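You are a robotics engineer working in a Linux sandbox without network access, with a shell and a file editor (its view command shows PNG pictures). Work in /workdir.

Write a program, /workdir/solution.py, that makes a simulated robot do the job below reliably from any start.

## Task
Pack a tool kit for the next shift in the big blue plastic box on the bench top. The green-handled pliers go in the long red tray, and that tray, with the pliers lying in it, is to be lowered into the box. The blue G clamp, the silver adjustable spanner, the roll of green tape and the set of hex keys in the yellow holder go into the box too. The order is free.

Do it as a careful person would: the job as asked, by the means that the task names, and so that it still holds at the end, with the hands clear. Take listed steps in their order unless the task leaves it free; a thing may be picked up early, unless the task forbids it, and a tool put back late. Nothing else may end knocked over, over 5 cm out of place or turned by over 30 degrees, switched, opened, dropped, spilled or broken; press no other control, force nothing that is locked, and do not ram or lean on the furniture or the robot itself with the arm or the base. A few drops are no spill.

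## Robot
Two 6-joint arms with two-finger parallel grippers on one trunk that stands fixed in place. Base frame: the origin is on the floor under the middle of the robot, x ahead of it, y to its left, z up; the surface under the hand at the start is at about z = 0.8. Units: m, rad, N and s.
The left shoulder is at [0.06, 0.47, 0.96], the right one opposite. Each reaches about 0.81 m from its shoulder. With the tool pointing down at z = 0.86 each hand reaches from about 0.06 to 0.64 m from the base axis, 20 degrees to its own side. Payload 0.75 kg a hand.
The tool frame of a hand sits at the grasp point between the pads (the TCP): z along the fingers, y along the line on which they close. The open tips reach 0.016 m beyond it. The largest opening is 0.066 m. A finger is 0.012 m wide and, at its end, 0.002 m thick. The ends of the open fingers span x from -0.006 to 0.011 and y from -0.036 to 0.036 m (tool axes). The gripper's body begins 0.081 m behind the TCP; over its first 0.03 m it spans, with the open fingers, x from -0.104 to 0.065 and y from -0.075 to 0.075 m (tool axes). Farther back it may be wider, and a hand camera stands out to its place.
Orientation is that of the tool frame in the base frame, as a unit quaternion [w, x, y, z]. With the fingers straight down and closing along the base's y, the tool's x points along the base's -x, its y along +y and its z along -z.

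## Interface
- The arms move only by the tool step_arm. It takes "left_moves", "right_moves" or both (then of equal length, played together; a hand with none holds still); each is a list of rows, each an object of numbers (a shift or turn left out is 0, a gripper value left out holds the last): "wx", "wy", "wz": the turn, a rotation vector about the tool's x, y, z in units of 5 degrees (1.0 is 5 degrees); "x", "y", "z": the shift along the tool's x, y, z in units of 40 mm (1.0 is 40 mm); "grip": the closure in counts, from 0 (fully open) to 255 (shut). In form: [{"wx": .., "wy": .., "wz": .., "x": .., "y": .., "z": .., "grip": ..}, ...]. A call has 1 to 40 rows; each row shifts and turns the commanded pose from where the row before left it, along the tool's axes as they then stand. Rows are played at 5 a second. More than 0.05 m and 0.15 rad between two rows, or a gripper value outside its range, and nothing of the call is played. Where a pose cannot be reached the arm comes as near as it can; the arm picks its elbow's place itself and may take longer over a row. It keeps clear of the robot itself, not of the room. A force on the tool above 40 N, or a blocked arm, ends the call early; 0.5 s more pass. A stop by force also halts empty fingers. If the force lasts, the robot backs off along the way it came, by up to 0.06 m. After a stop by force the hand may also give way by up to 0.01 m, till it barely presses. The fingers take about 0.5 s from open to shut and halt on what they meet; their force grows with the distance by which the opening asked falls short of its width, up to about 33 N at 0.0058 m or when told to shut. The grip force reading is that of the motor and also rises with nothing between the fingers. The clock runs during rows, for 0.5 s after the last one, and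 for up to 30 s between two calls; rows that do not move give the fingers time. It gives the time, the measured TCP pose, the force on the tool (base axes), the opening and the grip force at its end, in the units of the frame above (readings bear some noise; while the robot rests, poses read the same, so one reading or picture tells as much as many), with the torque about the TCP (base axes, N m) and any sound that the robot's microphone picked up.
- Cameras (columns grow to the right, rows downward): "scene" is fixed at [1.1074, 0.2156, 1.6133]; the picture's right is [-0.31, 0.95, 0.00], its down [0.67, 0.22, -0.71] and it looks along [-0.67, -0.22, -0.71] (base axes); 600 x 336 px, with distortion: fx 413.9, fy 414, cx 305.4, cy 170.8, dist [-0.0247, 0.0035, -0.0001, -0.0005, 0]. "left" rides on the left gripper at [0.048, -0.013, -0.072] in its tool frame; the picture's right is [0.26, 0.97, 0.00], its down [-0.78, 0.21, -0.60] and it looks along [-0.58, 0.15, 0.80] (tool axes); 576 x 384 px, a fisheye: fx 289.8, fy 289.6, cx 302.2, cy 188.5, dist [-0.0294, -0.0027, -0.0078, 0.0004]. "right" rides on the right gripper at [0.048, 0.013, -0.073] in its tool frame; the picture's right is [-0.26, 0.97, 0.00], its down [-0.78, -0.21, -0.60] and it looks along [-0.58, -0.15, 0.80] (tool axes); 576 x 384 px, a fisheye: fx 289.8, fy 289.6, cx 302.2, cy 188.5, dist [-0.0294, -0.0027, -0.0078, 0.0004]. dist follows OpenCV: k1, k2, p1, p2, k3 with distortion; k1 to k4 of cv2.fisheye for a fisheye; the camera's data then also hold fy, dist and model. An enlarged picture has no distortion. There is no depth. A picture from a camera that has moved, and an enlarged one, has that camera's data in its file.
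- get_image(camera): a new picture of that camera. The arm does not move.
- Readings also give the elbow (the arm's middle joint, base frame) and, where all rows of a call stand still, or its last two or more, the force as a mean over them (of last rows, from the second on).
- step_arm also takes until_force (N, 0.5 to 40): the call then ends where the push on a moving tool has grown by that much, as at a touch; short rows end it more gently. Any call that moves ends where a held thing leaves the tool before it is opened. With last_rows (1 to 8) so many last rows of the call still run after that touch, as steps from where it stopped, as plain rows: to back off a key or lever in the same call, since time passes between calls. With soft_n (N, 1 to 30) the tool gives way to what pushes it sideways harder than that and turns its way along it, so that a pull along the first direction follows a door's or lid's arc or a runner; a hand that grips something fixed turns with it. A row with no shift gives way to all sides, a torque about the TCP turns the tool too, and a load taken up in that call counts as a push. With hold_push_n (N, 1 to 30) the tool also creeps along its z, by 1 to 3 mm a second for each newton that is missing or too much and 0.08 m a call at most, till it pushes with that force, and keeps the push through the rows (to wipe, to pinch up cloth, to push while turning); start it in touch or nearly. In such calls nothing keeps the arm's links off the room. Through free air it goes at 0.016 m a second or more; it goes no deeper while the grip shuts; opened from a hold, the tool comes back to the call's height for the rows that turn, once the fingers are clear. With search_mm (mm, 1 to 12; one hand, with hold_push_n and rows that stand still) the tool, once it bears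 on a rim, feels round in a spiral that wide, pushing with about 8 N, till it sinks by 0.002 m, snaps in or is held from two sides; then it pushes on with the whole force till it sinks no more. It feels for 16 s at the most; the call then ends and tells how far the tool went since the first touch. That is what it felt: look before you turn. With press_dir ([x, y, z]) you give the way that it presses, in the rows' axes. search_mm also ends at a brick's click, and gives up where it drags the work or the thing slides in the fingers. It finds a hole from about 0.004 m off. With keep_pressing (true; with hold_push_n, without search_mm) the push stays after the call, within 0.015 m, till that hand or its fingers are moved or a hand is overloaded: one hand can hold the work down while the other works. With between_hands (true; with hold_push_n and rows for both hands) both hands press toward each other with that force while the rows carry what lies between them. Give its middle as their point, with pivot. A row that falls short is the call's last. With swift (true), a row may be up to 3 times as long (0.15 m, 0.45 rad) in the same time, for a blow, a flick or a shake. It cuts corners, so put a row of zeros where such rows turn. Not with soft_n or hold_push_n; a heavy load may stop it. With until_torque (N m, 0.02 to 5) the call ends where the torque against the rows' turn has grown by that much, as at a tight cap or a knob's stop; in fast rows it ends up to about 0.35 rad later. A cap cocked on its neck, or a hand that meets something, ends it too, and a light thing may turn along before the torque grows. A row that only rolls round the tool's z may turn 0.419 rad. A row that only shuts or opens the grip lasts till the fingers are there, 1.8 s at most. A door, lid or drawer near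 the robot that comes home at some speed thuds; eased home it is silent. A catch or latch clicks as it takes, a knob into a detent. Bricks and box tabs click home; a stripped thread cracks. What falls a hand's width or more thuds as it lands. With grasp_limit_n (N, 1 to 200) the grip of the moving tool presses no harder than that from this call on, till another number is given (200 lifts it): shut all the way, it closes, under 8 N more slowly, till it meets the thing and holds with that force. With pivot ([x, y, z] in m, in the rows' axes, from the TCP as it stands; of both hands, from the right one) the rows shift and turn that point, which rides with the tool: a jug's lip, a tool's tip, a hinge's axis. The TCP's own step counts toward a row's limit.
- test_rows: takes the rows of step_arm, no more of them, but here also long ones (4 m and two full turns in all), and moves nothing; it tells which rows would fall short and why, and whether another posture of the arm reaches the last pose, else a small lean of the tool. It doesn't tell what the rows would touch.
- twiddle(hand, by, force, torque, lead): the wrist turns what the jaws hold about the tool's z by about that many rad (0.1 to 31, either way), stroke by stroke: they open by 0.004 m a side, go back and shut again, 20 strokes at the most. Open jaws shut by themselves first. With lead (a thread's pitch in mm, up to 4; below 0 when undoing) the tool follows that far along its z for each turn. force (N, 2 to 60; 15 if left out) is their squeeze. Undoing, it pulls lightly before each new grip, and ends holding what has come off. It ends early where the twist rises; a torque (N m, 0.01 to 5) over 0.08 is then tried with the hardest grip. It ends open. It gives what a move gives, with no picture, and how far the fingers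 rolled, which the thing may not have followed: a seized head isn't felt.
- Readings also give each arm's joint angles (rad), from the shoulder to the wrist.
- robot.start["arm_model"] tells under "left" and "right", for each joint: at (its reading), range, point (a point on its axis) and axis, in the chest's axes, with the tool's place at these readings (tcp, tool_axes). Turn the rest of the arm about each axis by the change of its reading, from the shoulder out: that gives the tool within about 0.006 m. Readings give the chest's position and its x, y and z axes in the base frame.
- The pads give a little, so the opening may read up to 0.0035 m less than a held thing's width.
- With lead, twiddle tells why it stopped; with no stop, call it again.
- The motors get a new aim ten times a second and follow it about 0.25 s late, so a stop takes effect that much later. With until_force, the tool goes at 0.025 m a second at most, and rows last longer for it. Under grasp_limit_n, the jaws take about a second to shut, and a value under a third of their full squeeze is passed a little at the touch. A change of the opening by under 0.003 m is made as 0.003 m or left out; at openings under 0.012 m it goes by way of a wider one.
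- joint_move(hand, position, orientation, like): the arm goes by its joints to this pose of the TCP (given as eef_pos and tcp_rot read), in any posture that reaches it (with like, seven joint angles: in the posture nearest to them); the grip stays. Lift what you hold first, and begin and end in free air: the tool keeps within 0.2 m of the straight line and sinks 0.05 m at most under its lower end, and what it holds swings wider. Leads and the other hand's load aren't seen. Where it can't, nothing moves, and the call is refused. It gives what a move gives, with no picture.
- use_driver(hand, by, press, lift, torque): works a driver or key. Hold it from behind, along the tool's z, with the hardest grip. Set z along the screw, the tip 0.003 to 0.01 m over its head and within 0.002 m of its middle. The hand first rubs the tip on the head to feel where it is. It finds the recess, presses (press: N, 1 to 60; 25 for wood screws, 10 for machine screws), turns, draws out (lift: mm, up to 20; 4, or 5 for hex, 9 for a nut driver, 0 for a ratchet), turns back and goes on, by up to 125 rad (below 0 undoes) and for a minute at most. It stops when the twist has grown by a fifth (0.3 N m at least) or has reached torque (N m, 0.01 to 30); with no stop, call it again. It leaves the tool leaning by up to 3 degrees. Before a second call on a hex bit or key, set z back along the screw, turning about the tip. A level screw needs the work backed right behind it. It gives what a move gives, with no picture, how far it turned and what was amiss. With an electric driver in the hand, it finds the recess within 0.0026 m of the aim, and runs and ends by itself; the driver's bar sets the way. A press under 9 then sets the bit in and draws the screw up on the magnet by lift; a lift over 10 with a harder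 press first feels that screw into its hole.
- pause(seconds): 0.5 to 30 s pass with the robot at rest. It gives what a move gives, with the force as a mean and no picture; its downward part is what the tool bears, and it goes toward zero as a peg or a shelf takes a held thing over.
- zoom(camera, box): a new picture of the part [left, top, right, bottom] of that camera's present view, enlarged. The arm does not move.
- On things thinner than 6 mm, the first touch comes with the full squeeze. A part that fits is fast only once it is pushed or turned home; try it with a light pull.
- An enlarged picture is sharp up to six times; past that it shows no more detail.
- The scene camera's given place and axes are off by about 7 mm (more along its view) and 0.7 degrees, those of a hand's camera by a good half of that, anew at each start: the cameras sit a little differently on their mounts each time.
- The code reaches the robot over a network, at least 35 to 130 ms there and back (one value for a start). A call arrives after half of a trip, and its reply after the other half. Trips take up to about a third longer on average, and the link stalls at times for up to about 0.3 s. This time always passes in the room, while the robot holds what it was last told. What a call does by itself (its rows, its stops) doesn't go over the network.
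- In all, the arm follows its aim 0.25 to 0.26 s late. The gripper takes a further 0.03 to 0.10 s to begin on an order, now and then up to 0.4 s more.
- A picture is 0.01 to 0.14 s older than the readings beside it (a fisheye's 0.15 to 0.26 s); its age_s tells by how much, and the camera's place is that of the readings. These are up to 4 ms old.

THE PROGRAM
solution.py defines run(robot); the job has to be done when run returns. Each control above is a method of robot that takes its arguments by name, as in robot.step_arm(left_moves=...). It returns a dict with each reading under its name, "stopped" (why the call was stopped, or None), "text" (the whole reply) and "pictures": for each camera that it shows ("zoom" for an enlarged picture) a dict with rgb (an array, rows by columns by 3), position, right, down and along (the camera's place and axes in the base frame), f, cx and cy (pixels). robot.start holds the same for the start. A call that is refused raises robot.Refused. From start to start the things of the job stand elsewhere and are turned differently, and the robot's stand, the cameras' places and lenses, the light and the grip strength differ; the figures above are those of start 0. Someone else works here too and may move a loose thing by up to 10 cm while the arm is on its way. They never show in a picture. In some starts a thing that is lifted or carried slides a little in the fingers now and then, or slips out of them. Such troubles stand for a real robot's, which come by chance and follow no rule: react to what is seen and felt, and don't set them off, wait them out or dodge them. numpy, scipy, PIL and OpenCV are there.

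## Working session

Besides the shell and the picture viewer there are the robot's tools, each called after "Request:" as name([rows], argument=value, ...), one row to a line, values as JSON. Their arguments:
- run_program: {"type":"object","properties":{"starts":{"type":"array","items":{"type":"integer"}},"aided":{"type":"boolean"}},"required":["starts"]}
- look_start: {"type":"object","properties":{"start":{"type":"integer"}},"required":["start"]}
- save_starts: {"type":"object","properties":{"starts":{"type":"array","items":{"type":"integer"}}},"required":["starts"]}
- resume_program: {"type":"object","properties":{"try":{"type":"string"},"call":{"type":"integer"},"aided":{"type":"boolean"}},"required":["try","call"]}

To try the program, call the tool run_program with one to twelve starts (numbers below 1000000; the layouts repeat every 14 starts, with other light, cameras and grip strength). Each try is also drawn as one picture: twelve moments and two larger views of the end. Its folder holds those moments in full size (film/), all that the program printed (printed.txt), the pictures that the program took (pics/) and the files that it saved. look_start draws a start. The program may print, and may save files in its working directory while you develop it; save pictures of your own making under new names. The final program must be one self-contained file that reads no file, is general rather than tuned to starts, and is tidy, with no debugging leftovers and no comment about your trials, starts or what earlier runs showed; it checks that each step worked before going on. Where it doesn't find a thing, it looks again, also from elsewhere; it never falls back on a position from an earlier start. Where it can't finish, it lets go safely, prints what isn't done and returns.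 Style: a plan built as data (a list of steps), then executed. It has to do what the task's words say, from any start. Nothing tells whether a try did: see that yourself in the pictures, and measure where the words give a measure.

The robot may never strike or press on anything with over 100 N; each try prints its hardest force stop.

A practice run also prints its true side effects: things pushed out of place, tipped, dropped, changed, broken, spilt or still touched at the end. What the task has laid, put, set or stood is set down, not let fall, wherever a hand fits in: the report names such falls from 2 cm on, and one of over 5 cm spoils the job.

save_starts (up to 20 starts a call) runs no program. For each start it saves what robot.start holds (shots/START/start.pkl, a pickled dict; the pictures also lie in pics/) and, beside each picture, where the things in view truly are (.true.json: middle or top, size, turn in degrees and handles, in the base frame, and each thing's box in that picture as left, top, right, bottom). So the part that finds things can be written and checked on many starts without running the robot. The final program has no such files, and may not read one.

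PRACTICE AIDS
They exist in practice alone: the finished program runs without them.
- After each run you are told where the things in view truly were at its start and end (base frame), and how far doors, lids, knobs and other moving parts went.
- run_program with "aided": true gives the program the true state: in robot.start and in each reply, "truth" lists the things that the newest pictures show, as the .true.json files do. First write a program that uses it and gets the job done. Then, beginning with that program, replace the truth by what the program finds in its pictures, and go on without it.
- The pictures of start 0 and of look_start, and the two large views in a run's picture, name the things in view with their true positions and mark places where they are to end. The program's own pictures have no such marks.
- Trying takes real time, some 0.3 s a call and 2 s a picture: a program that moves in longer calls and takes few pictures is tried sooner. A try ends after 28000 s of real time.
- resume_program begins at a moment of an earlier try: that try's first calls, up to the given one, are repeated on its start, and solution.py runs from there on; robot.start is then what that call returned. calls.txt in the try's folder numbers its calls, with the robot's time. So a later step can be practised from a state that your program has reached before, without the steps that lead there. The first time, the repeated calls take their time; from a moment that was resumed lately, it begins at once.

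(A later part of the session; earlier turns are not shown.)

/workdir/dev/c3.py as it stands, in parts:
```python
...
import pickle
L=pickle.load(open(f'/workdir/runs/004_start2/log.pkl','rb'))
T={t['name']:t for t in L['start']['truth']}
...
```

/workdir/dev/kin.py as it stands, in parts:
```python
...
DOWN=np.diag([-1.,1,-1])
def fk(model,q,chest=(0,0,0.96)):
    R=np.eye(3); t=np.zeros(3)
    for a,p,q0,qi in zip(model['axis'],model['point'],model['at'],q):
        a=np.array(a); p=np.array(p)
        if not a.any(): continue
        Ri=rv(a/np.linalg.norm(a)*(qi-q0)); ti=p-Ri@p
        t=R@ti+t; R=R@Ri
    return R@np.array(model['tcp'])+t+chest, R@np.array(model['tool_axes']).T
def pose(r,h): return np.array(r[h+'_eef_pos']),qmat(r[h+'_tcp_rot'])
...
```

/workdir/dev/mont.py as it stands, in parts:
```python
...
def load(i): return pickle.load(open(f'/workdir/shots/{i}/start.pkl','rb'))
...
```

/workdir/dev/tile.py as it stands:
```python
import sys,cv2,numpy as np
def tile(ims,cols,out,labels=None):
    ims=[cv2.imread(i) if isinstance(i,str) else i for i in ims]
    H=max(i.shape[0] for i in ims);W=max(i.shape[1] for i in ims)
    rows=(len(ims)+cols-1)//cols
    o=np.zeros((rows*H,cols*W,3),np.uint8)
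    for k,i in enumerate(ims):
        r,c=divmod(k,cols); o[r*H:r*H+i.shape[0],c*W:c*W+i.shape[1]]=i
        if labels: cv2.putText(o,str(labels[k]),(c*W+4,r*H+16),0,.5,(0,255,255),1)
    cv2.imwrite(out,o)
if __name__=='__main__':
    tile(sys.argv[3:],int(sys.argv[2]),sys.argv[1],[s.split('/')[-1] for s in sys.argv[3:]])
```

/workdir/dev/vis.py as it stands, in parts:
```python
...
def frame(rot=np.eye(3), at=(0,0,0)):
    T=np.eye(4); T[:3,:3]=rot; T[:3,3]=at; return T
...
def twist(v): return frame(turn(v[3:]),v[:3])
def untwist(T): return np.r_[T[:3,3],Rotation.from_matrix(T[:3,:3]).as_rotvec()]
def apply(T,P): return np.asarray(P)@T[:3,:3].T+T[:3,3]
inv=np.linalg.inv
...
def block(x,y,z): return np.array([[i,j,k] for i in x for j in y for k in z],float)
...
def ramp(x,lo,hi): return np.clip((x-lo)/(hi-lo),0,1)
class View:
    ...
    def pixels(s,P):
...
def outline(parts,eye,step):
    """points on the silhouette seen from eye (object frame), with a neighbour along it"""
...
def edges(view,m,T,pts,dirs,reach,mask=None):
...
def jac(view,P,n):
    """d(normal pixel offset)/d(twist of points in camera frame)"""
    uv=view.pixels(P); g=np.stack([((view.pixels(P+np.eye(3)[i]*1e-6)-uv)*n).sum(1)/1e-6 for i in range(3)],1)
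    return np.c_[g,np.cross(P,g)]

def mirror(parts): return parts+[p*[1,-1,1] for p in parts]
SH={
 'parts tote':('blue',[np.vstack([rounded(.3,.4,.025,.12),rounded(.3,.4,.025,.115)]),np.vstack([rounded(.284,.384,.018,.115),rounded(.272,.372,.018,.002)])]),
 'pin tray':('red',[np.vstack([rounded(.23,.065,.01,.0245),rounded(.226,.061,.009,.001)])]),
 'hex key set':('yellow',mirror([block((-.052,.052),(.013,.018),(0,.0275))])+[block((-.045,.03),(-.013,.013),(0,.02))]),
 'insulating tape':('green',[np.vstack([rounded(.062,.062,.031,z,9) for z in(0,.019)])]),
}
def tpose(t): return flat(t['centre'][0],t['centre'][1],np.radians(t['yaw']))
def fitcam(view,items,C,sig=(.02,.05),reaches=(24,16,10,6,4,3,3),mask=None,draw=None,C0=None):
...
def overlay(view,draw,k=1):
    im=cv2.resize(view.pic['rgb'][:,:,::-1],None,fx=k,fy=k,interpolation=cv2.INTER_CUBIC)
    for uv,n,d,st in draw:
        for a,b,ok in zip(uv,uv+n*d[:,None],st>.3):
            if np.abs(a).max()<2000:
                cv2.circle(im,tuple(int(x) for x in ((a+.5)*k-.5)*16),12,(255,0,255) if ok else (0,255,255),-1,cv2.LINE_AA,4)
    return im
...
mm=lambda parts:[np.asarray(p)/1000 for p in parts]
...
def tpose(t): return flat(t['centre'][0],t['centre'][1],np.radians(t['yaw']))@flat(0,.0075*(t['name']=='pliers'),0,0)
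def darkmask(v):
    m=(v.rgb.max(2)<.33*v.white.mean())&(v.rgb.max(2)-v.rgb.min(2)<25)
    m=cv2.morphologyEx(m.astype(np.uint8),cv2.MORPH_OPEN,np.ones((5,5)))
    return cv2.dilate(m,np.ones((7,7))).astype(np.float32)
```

View /workdir/dev/t.png

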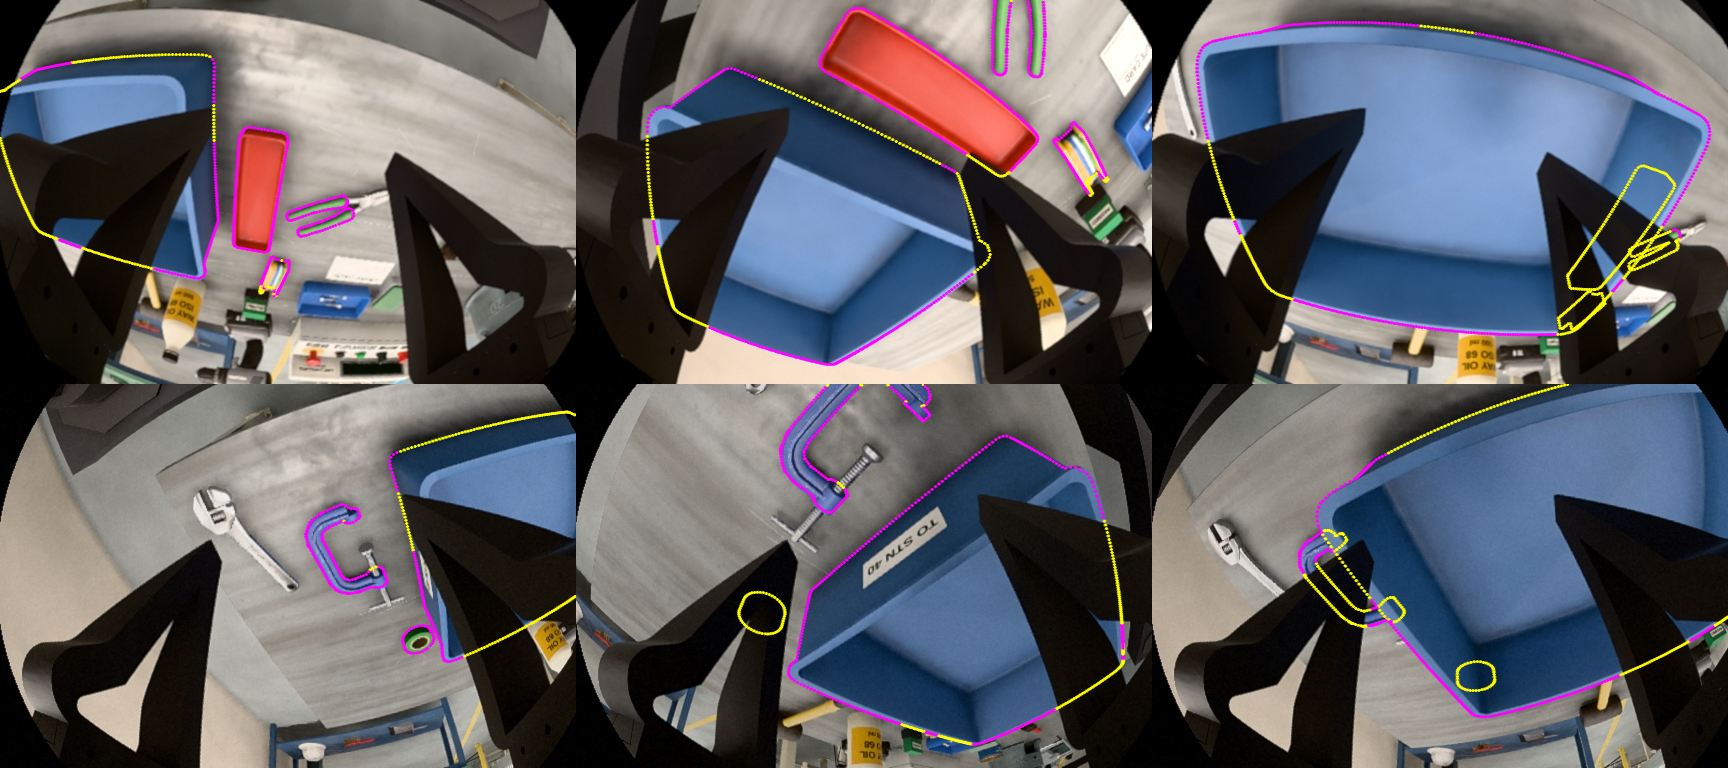

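Request:
save_starts(starts=[14,15,16,17,18,19,20,21,22,23,24,25,26,27,28,29,30,31,32,33])

```text
shots/14: start.pkl, pics/000_scene.true.json, pics/000_right.true.json, pics/000_left.true.json
shots/15: start.pkl, pics/000_scene.true.json, pics/000_right.true.json, pics/000_left.true.json
shots/16: start.pkl, pics/000_scene.true.json, pics/000_right.true.json, pics/000_left.true.json
shots/17: start.pkl, pics/000_scene.true.json, pics/000_right.true.json, pics/000_left.true.json
shots/18: start.pkl, pics/000_scene.true.json, pics/000_right.true.json, pics/000_left.true.json
shots/19: start.pkl, pics/000_scene.true.json, pics/000_right.true.json, pics/000_left.true.json
shots/20: start.pkl, pics/000_scene.true.json, pics/000_right.true.json, pics/000_left.true.json
shots/21: start.pkl, pics/000_scene.true.json, pics/000_right.true.json, pics/000_left.true.json
shots/22: start.pkl, pics/000_scene.true.json, pics/000_right.true.json, pics/000_left.true.json
shots/23: start.pkl, pics/000_scene.true.json, pics/000_right.true.json, pics/000_left.true.json
shots/24: start.pkl, pics/000_scene.true.json, pics/000_right.true.json, pics/000_left.true.json
shots/25: start.pkl, pics/000_scene.true.json, pics/000_right.true.json, pics/000_left.true.json
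shots/26: start.pkl, pics/000_scene.true.json, pics/000_right.true.json, pics/000_left.true.json
shots/27: start.pkl, pics/000_scene.true.json, pics/000_right.true.json, pics/000_left.true.json
shots/28: start.pkl, pics/000_scene.true.json, pics/000_right.true.json, pics/000_left.true.json
shots/29: start.pkl, pics/000_scene.true.json, pics/000_right.true.json, pics/000_left.true.json
shots/30: start.pkl, pics/000_scene.true.json, pics/000_right.true.json, pics/000_left.true.json
shots/31: start.pkl, pics/000_scene.true.json, pics/000_right.true.json, pics/000_left.true.json
shots/32: start.pkl, pics/000_scene.true.json, pics/000_right.true.json, pics/000_left.true.json
shots/33: start.pkl, pics/000_scene.true.json, pics/000_right.true.json, pics/000_left.true.json
```

```bash
cd /workdir; cat > dev/c6.py <<'E'
import sys; sys.path.insert(0,'/workdir/dev')
from vis import *
from kin import pose
from tile import tile
import pickle,json
np.set_printoptions(suppress=True,linewidth=200)
ims=[]
for st in range(34):
    s=pickle.load(open(f'/workdir/shots/{st}/start.pkl','rb'))
    T={t['name']:t for t in json.load(open(f'/workdir/shots/{st}/pics/000_scene.true.json'))['things']}
    o=[]
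    for h in('left','right'):
        v=View(s['pictures'][h]); p,R=pose(s,h); M=inv(frame(R,p))@v.pose
        o+=[np.round(M[:3,3]*1000),np.round(M[:3,2],2),v.pic['f']]
    if st<16 or st==28: print(st,*o,s['pictures']['scene']['position'],T['pliers']['centre'])
    if st in(1,2,5,8,9,12,14,15,16): ims.append((255*(s['pictures']['left' if st%2 else 'right']['rgb'][:,:,::-1]/255.)**.6).astype(np.uint8))
tile(ims,3,'/workdir/dev/t.png')
E
time python3 dev/c6.py
```

```text
0 [ 50. -12. -73.] [-0.58  0.15  0.8 ] 289.8 [ 48.  14. -72.] [-0.58 -0.15  0.8 ] 289.8 [1.1074 0.2156 1.6133] [0.38, 0.388, 0.808]
1 [ 47. -13. -73.] [-0.58  0.15  0.8 ] 289.8 [ 48.  12. -72.] [-0.58 -0.15  0.8 ] 289.8 [0.9306 0.3909 1.6913] [0.316, 0.437, 0.808]
2 [ 46. -12. -73.] [-0.58  0.15  0.8 ] 289.8 [ 48.  12. -72.] [-0.58 -0.15  0.8 ] 289.8 [1.2195 0.2587 1.4438] [0.349, 0.45, 0.808]
3 [ 47. -12. -73.] [-0.58  0.15  0.8 ] 289.8 [ 48.  12. -72.] [-0.58 -0.15  0.8 ] 289.8 [1.212  0.3881 1.5831] [0.453, 0.512, 0.808]
4 [ 48. -11. -73.] [-0.58  0.15  0.8 ] 289.8 [ 47.  13. -72.] [-0.58 -0.15  0.8 ] 289.8 [1.0559 0.0309 1.7223] [0.422, 0.413, 0.808]
5 [ 48. -15. -73.] [-0.58  0.15  0.8 ] 289.8 [ 49.  12. -72.] [-0.58 -0.15  0.8 ] 289.8 [ 1.552  -0.1783  1.6772] [0.443, 0.501, 0.808]
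6 [ 50. -12. -73.] [-0.58  0.15  0.8 ] 289.8 [ 48.  14. -72.] [-0.58 -0.15  0.8 ] 289.8 [ 1.3632 -0.1216  1.9156] [0.458, 0.446, 0.808]
7 [ 47. -13. -73.] [-0.58  0.15  0.8 ] 289.8 [ 48.  12. -72.] [-0.58 -0.15  0.8 ] 289.8 [ 1.1039 -0.142   1.6732] [0.338, 0.546, 0.808]
8 [ 49. -11. -73.] [-0.58  0.15  0.8 ] 289.8 [ 48.  14. -72.] [-0.58 -0.15  0.8 ] 289.8 [ 1.1913 -0.3501  1.5986] [0.401, 0.509, 0.808]
9 [ 46. -14. -73.] [-0.58  0.15  0.8 ] 289.8 [ 49.  12. -72.] [-0.58 -0.15  0.8 ] 289.8 [0.9891 0.3548 1.7395] [0.317, 0.561, 0.808]
10 [ 49. -12. -73.] [-0.58  0.15  0.8 ] 289.8 [ 48.  14. -72.] [-0.58 -0.15  0.8 ] 289.8 [1.0255 0.3831 1.6311] [0.373, 0.433, 0.808]
11 [ 49. -11. -73.] [-0.58  0.15  0.8 ] 289.8 [ 48.  14. -72.] [-0.58 -0.15  0.8 ] 289.8 [ 1.0975 -0.2025  1.6978] [0.379, 0.43, 0.808]
12 [ 47. -12. -73.] [-0.58  0.15  0.8 ] 289.8 [ 47.  12. -72.] [-0.58 -0.15  0.8 ] 289.8 [ 1.0031 -0.5361  1.4861] [0.498, 0.403, 0.808]
13 [ 46. -13. -73.] [-0.58  0.15  0.8 ] 289.8 [ 48.  12. -72.] [-0.58 -0.15  0.8 ] 289.8 [1.0792 0.1237 1.734 ] [0.521, 0.412, 0.808]
14 [ 49. -11. -73.] [-0.58  0.15  0.8 ] 289.8 [ 48.  13. -72.] [-0.58 -0.15  0.8 ] 289.8 [ 0.9167 -0.4154  1.6961] [0.38, 0.388, 0.808]
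15 [ 47. -14. -73.] [-0.58  0.15  0.8 ] 289.8 [ 49.  12. -72.] [-0.58 -0.16  0.8 ] 289.8 [ 1.2539 -0.0357  1.4421] [0.316, 0.437, 0.808]
28 [ 50. -12. -73.] [-0.58  0.15  0.8 ] 289.8 [ 48.  14. -72.] [-0.58 -0.15  0.8 ] 289.8 [1.0708 0.2345 1.6433] [0.38, 0.388, 0.808]
real	0m2.506s
user	0m2.423s
sys	0m0.149s
```

View /workdir/dev/t.png

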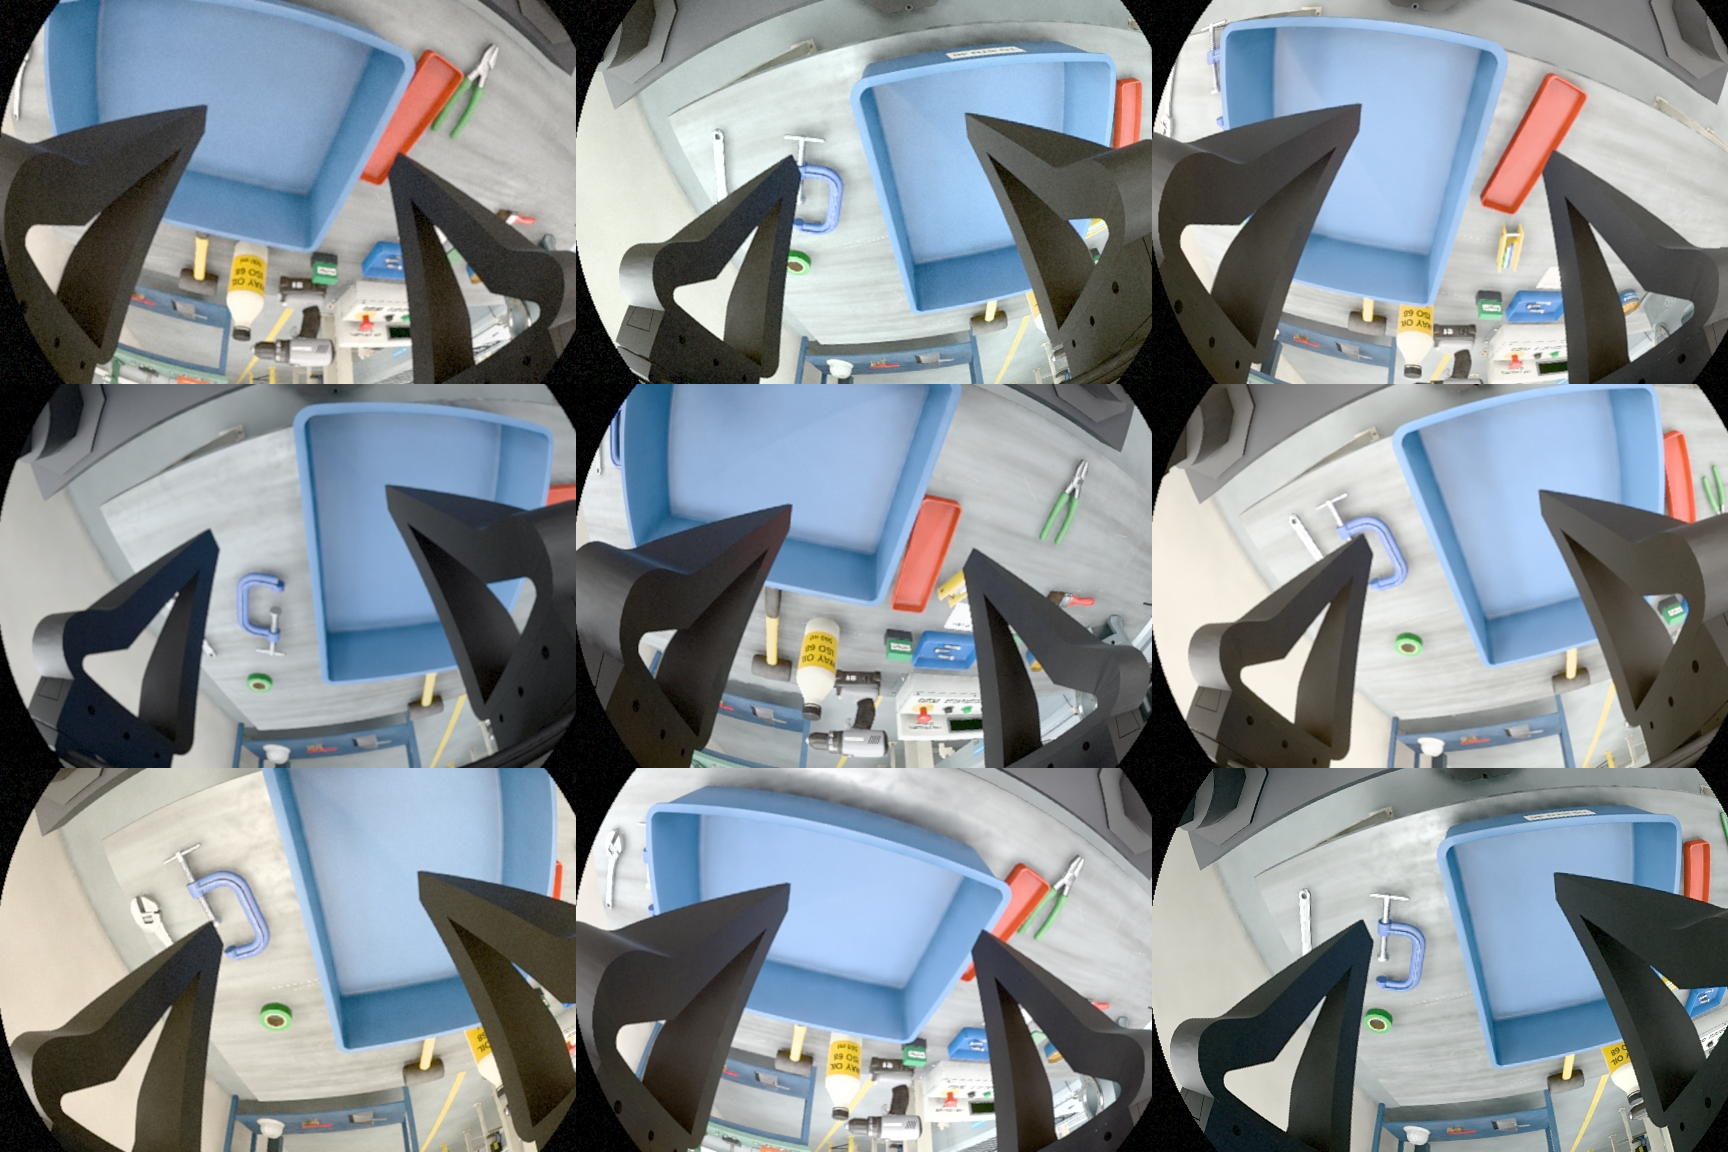

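```bash
cd /workdir; cat > dev/c7.py <<'E'
import sys; sys.path.insert(0,'/workdir/dev')
from vis import *
from kin import pose,fk
import pickle,json
np.set_printoptions(suppress=True,linewidth=200)
L=pickle.load(open(f'/workdir/runs/003_start0/log.pkl','rb'))
for e in L['log']:
    h=e['cam']
    if h=='left':
        v=View(e['pic']); p,R=pose(e['read'],h); M=inv(frame(R,p))@v.pose
        pf,Rf=fk(L['start']['arm_model'][h],e['read'][h+'_joint angles'])
        print(np.round(M[:3,3]*1000,1),np.round(np.degrees(untwist(M)[3:]),2),np.round((pf-p)*1000,1),np.round(np.degrees(untwist(frame(Rf@R.T))[3:]),2))
E
python3 dev/c7.py
```

```text
[ 49.6 -11.6 -72.8] [-31.18 -23.95  72.39] [ 0.3 -0.1 -0.1] [-0.01 -0.01  0.05]
[ 49.3 -11.5 -73.1] [-31.14 -23.96  72.45] [ 0.1  0.4 -0.2] [0.04 0.08 0.08]
[ 49.7 -11.2 -72.9] [-31.14 -24.05  72.46] [-0.  -0.1 -0.4] [-0.   -0.01 -0.02]
[ 50.  -12.4 -73. ] [-31.16 -23.95  72.5 ] [-0.1 -0.2 -0.3] [ 0.1   0.04 -0.06]
[ 50.1 -13.8 -72.7] [-31.22 -23.89  72.44] [0.1 0.3 0.3] [ 0.05 -0.17  0.07]
[ 49.3 -14.5 -73. ] [-31.2  -24.07  72.44] [-0.4  0.1  0.1] [-0.11  0.08 -0.01]
[ 49.4 -11.6 -72.9] [-31.06 -24.    72.4 ] [-0.2 -0.4 -0.2] [-0.05 -0.03 -0.02]
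[ 49.8 -11.5 -73. ] [-31.18 -24.    72.4 ] [ 0.2  0.2 -0. ] [ 0.03 -0.03 -0.  ]
[ 49.5 -12.1 -73.2] [-31.11 -23.97  72.39] [-0.4 -0.4  0. ] [-0.01  0.06  0.03]
[ 49.2 -11.2 -72.8] [-31.19 -24.01  72.46] [ 0.2  0.3 -0.3] [0.1  0.02 0.08]
[ 49.9 -11.8 -73.4] [-31.17 -24.04  72.38] [-0.4 -0.2 -0.2] [-0.09  0.03  0.03]
[ 50.  -12.1 -72.6] [-31.19 -23.93  72.39] [-0.1  0.   0.6] [ 0.05 -0.02  0.07]
[ 49.6 -11.4 -72.7] [-31.15 -24.    72.44] [ 0.2 -0.  -0.3] [ 0.04 -0.05 -0.08]
```

```bash
cd /workdir; cat > dev/c8.py <<'E'
import sys; sys.path.insert(0,'/workdir/dev')
from vis import *
from kin import pose,DOWN
from tile import tile
import pickle,json
np.set_printoptions(suppress=True,linewidth=200,precision=2)
def finger(p,w):
    a0,a1,t0,t1,b0,b1,c0,c1,c2,c3=p/1000
    f=np.array([[a0,t0,-.016],[a0,t1,-.016],[a1,t0,-.016],[a1,t1,-.016],[b0,c0,.05],[b0,c1,.05],[b1,c2,.05],[b1,c3,.05]])+[0,w/2,0]
    return [f,f*[1,-1,1]]
p=np.array([-10,1,0,2,-20,30,3,18,3,18.])
G=[]
for st in range(34):
    s=pickle.load(open(f'/workdir/shots/{st}/start.pkl','rb'))
    for h in('left','right'):
        v=View(s['pictures'][h]); pp,R=pose(s,h); M=inv(frame(R@DOWN,pp))@v.pose; M[:3,3]=[-.048,-.0128 if h=='left' else .0128,.0725]
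        G.append(dict(views=[(v,s[h+'_width'])],M0=M,M=M.copy()))
L=pickle.load(open(f'/workdir/runs/004_start2/log.pkl','rb'))
for e in L['log']:
    if e['tag'] in('grip64','grip128','grip192'): G[4+(e['cam']=='right')]['views'].append((View(e['pic']),e['read'][e['cam']+'_width']))
def darkmap(v):
    if 'dk' not in v.maps: v.maps['dk']=(1-ramp(v.rgb.max(2)/v.white.mean(),.25,.6)).astype(np.float32)
    return v.maps['dk']
def meas(g,p,reach):
    out=[]
    for v,w in g['views']:
        T=inv(g['M']); parts=finger(p,w)
        for k,part in enumerate(parts):
            pts,dirs=outline([part],g['M'][:3,3],.001)
            keep=pts[:,2]<np.where(pts[:,0]<-.004,.022,.042); pts,dirs=pts[keep],dirs[keep]
            uv,n,d,st,seen=edges(v,darkmap(v),T,pts,dirs,reach)
            J=jac(v,apply(T,pts),n)
            # shape jacobian through barycentric weights on the nearest model edge
            best=np.full(len(pts),9.);W=np.zeros((len(pts),8))
            for i in range(8):
                for j in range(i):
                    e=part[j]-part[i]; t=np.clip((pts-part[i])@e/(e@e+1e-18),0,1); dd=np.linalg.norm(pts-part[i]-t[:,None]*e,axis=1)
                    m=dd<best; best[m]=dd[m]; W[m]=0; W[m,i]=1-t[m]; W[m,j]=t[m]
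            gw=J[:,:3]@T[:3,:3]
            S=np.stack([((W@(finger(p+np.eye(len(p))[i],w)[k]-part))*gw).sum(1) for i in range(len(p))],1)
            out.append((uv,n,d,st,J,S))
    return out
Lam=np.diag(np.repeat([.0023,.004],3)**-2.)
for reach in(24,24,20,16,12,8,6,4,4,3,3,3):
    Hs=np.eye(len(p))*.1; gs=np.zeros(len(p)); keep=[];res=[]
    for g in G:
        m=meas(g,p,reach); d,st,J,S=[np.concatenate([x[i] for x in m]) for i in(2,3,4,5)]
        w=(st>.3)/(1+(d/(reach/3))**2)/4; res+=list(np.abs(d[st>.3]))
        A=J.T@(J*w[:,None])+Lam; a=J.T@(w*d)-Lam@untwist(inv(g['M'])@g['M0']); B=J.T@(S*w[:,None])
        Hs+=S.T@(S*w[:,None])-B.T@inv(A)@B; gs+=S.T@(w*d)-B.T@inv(A)@a; keep.append((A,a,B))
    dp=np.linalg.solve(Hs,gs); p=p+dp
    for g,(A,a,B) in zip(G,keep): g['M']=g['M']@inv(twist(np.linalg.solve(A,a-B@dp)))
    print(reach,p,np.median(res))
E_=np.array([np.r_[(g['M']-g['M0'])[:3,3]*1000,np.degrees(untwist(inv(g['M0'])@g['M'])[3:])] for g in G])
print(E_[::2].mean(0),E_[1::2].mean(0),E_.std(0),np.sqrt(np.diag(inv(A)))*1000); print(E_[[8,9,26,27]]); print(G[0]['M0'],G[1]['M0'])
ims=[]
for g,k in((G[0],0),(G[3],0),(G[9],0),(G[4],1),(G[4],2),(G[5],3)):
    m=meas(g,p,3); v=g['views'][k][0]; ims.append(overlay(v,[x[:4] for x in m[2*k:2*k+2]]))
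tile(ims,3,'/workdir/dev/t.png')
E
time python3 dev/c8.py
```

```text
24 [ -7.83   1.39  -0.06   2.1  -23.18  24.63   3.16  23.25   5.54  18.  ] 6.598187592501715
24 [ -7.98   1.69   0.     2.22 -21.75  25.18   4.5   29.07   6.35  18.  ] 0.7423696844844185
20 [ -8.02   1.85   0.08   1.86 -21.22  25.33   4.5   30.64   6.45  18.  ] 0.13059397329530098
16 [ -7.98   1.87   0.09   1.94 -21.18  25.36   4.5   30.75   6.48  18.  ] 0.1183583461331097
12 [ -7.99   1.87   0.09   1.92 -21.19  25.32   4.5   30.72   6.45  18.  ] 0.11500498835736071
8 [ -8.     1.87   0.08   1.9  -21.19  25.29   4.5   30.72   6.44  18.  ] 0.11312216912871409
6 [ -8.01   1.86   0.08   1.88 -21.19  25.26   4.5   30.72   6.43  18.  ] 0.11270989791881325
4 [ -8.02   1.85   0.07   1.87 -21.19  25.24   4.5   30.73   6.42  18.  ] 0.11303934667697041
4 [ -8.02   1.85   0.07   1.87 -21.2   25.24   4.5   30.72   6.42  18.  ] 0.11358756625587321
3 [ -8.03   1.84   0.07   1.87 -21.2   25.22   4.5   30.72   6.41  18.  ] 0.11291955323240964
3 [ -8.03   1.84   0.07   1.87 -21.2   25.22   4.5   30.73   6.41  18.  ] 0.11362671349152498
3 [ -8.03   1.84   0.07   1.86 -21.2   25.22   4.5   30.73   6.41  18.  ] 0.1131157647570128
[-0.13  0.32 -0.62 -0.    0.05  0.01] [ 0.13 -0.77  0.64 -0.   -0.02  0.08] [2.95 2.63 4.24 0.12 0.11 0.17] [0.35 0.33 0.28 3.12 3.23 1.76]
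[[ 0.85 -0.5   1.95 -0.17  0.07 -0.23]
 [-0.6  -3.56  1.83  0.05 -0.03  0.14]
 [ 0.13  0.22  1.32  0.01 -0.06 -0.12]
 [ 0.58 -2.53 -3.64 -0.16  0.01 -0.13]]
[[-0.26  0.78  0.58 -0.05]
 [ 0.97  0.21  0.15 -0.01]
 [ 0.    0.6  -0.8   0.07]
 [ 0.    0.    0.    1.  ]] [[ 0.26  0.78  0.58 -0.05]
 [ 0.97 -0.21 -0.15  0.01]
 [-0.    0.6  -0.8   0.07]
 [ 0.    0.    0.    1.  ]]
real	0m5.897s
user	0m5.628s
sys	0m0.438s
```

View /workdir/dev/t.png

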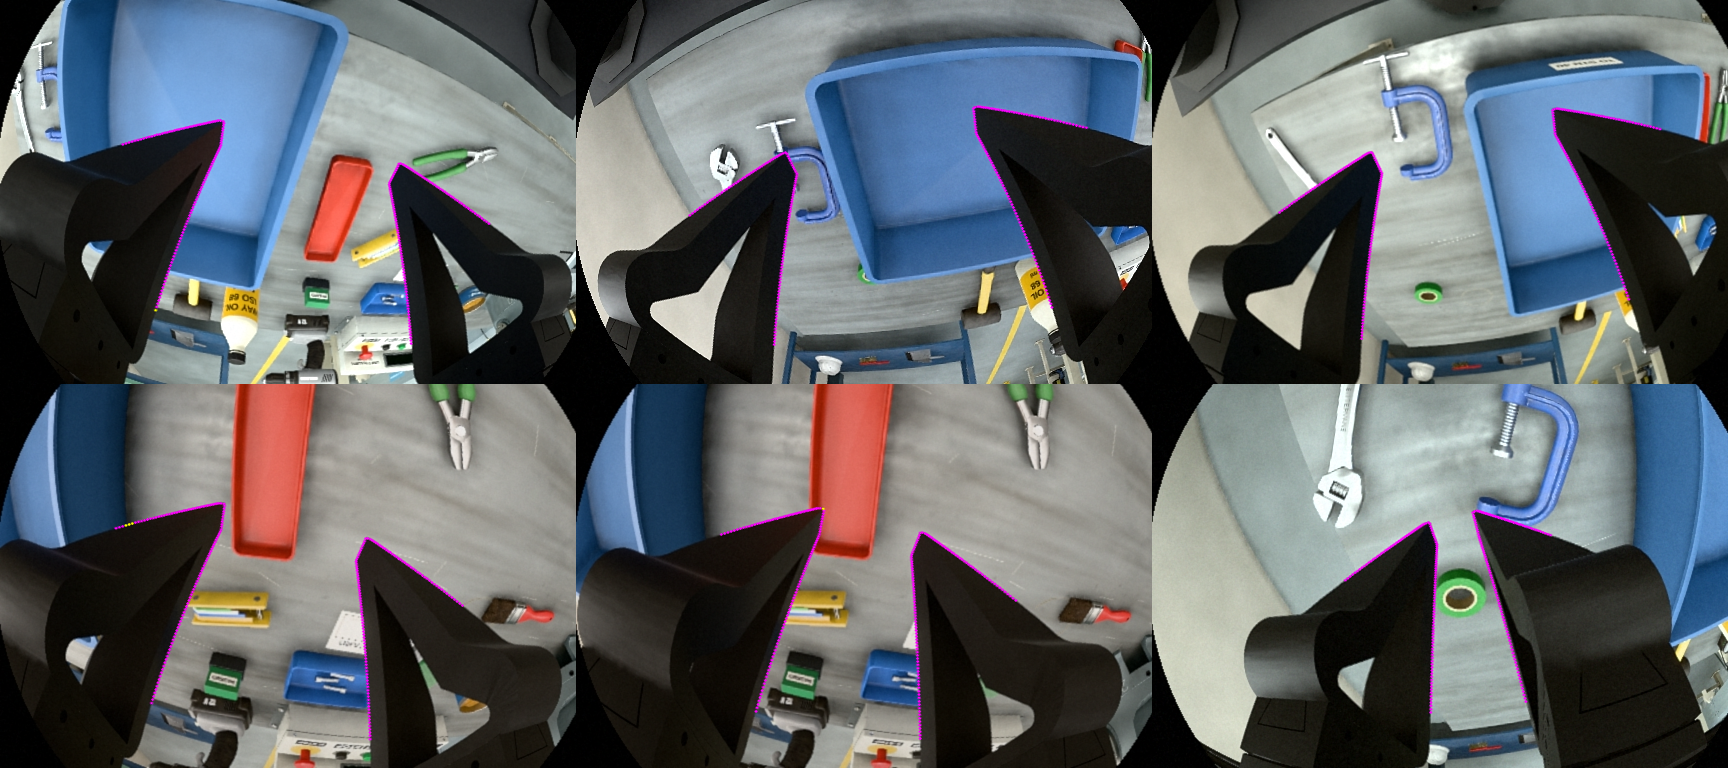

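```bash
cd /workdir; cat > dev/c9.py <<'E'
import sys; sys.path.insert(0,'/workdir/dev')
from vis import *
from kin import pose,DOWN
from tile import tile
import pickle
L=pickle.load(open(f'/workdir/runs/004_start2/log.pkl','rb'))
T={t['name']:t for t in L['start']['truth']}
v=View(L['start']['pictures']['scene'])
items=[(c,p,tpose(T[k])) for k,(c,p) in SH.items()]
C,res,n,sd=fitcam(v,items,v.pose,sig=(.007,.012),reaches=(16,12,8,6,4,3,3,3))
# arm error from the hand picture
e=[e for e in L['log'] if e['tag']=='grip0' and e['cam']=='left'][0]; hv=View(e['pic'])
Ch,res,n,sd=fitcam(hv,[x for x in items if x[2][1,3]>-.1],hv.pose,sig=(.012,.06),reaches=(36,30,24,16,12,8,6,4,3,3),mask=darkmask(hv))
p,R=pose(e['read'],'left'); G=frame(R@DOWN,p); Gt=Ch@inv(inv(G)@hv.pose); dR=Gt[:3,:3]@G[:3,:3].T; dp=Gt[:3,3]-p; print(dp,np.degrees(untwist(frame(dR))[3:]),res)
w=33
B=[block((-8,2),(w,w+2),(-16,)).tolist()+block((-24,26),(w+4,w+26),(40,)).tolist(),block((-28,30),(w+4,w+26),(40,68))]
B=mm(mirror([np.array(b) for b in B])+[block((-20,25),(-75,75),(66,86)),block((-32,38),(-75,75),(86,112)),block((-65,-32),(-30,5),(58,90)),block((38,108),(-24,24),(95,165)),block((-30,38),(-40,40),(112,215))])
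ims=[]
for e in L['log']:
    if e['tag'] in('hand','finger'):
        z=View(e['pic']); p,R=pose(e['read'],'left'); Tt=inv(C)@frame(dR@R@DOWN,p+dp)
        im=(255*(e['pic']['rgb'][:,:,::-1]/255.)**.5).astype(np.uint8)
        k=2 if e['tag']=='hand' else 1
        im=cv2.resize(im,None,fx=k,fy=k,interpolation=cv2.INTER_CUBIC)
        for b in B:
            cv2.polylines(im,[cv2.convexHull((z.pixels(apply(Tt,b))*k).astype(np.int32))],True,(0,255,0),1)
        ims.append(im[:560,300:900] if k==2 else im)
tile([ims[i] for i in(1,3,5,0,2,4)],3,'/workdir/dev/t.png'); im=cv2.imread('/workdir/dev/t.png'); cv2.imwrite('/workdir/dev/t.png',im[:895])
E
python3 dev/c9.py
```

```text
[-0.0022067   0.0055537  -0.00056966] [-4.32646761  0.68782104 -1.51697596] 0.3459262784941261
```

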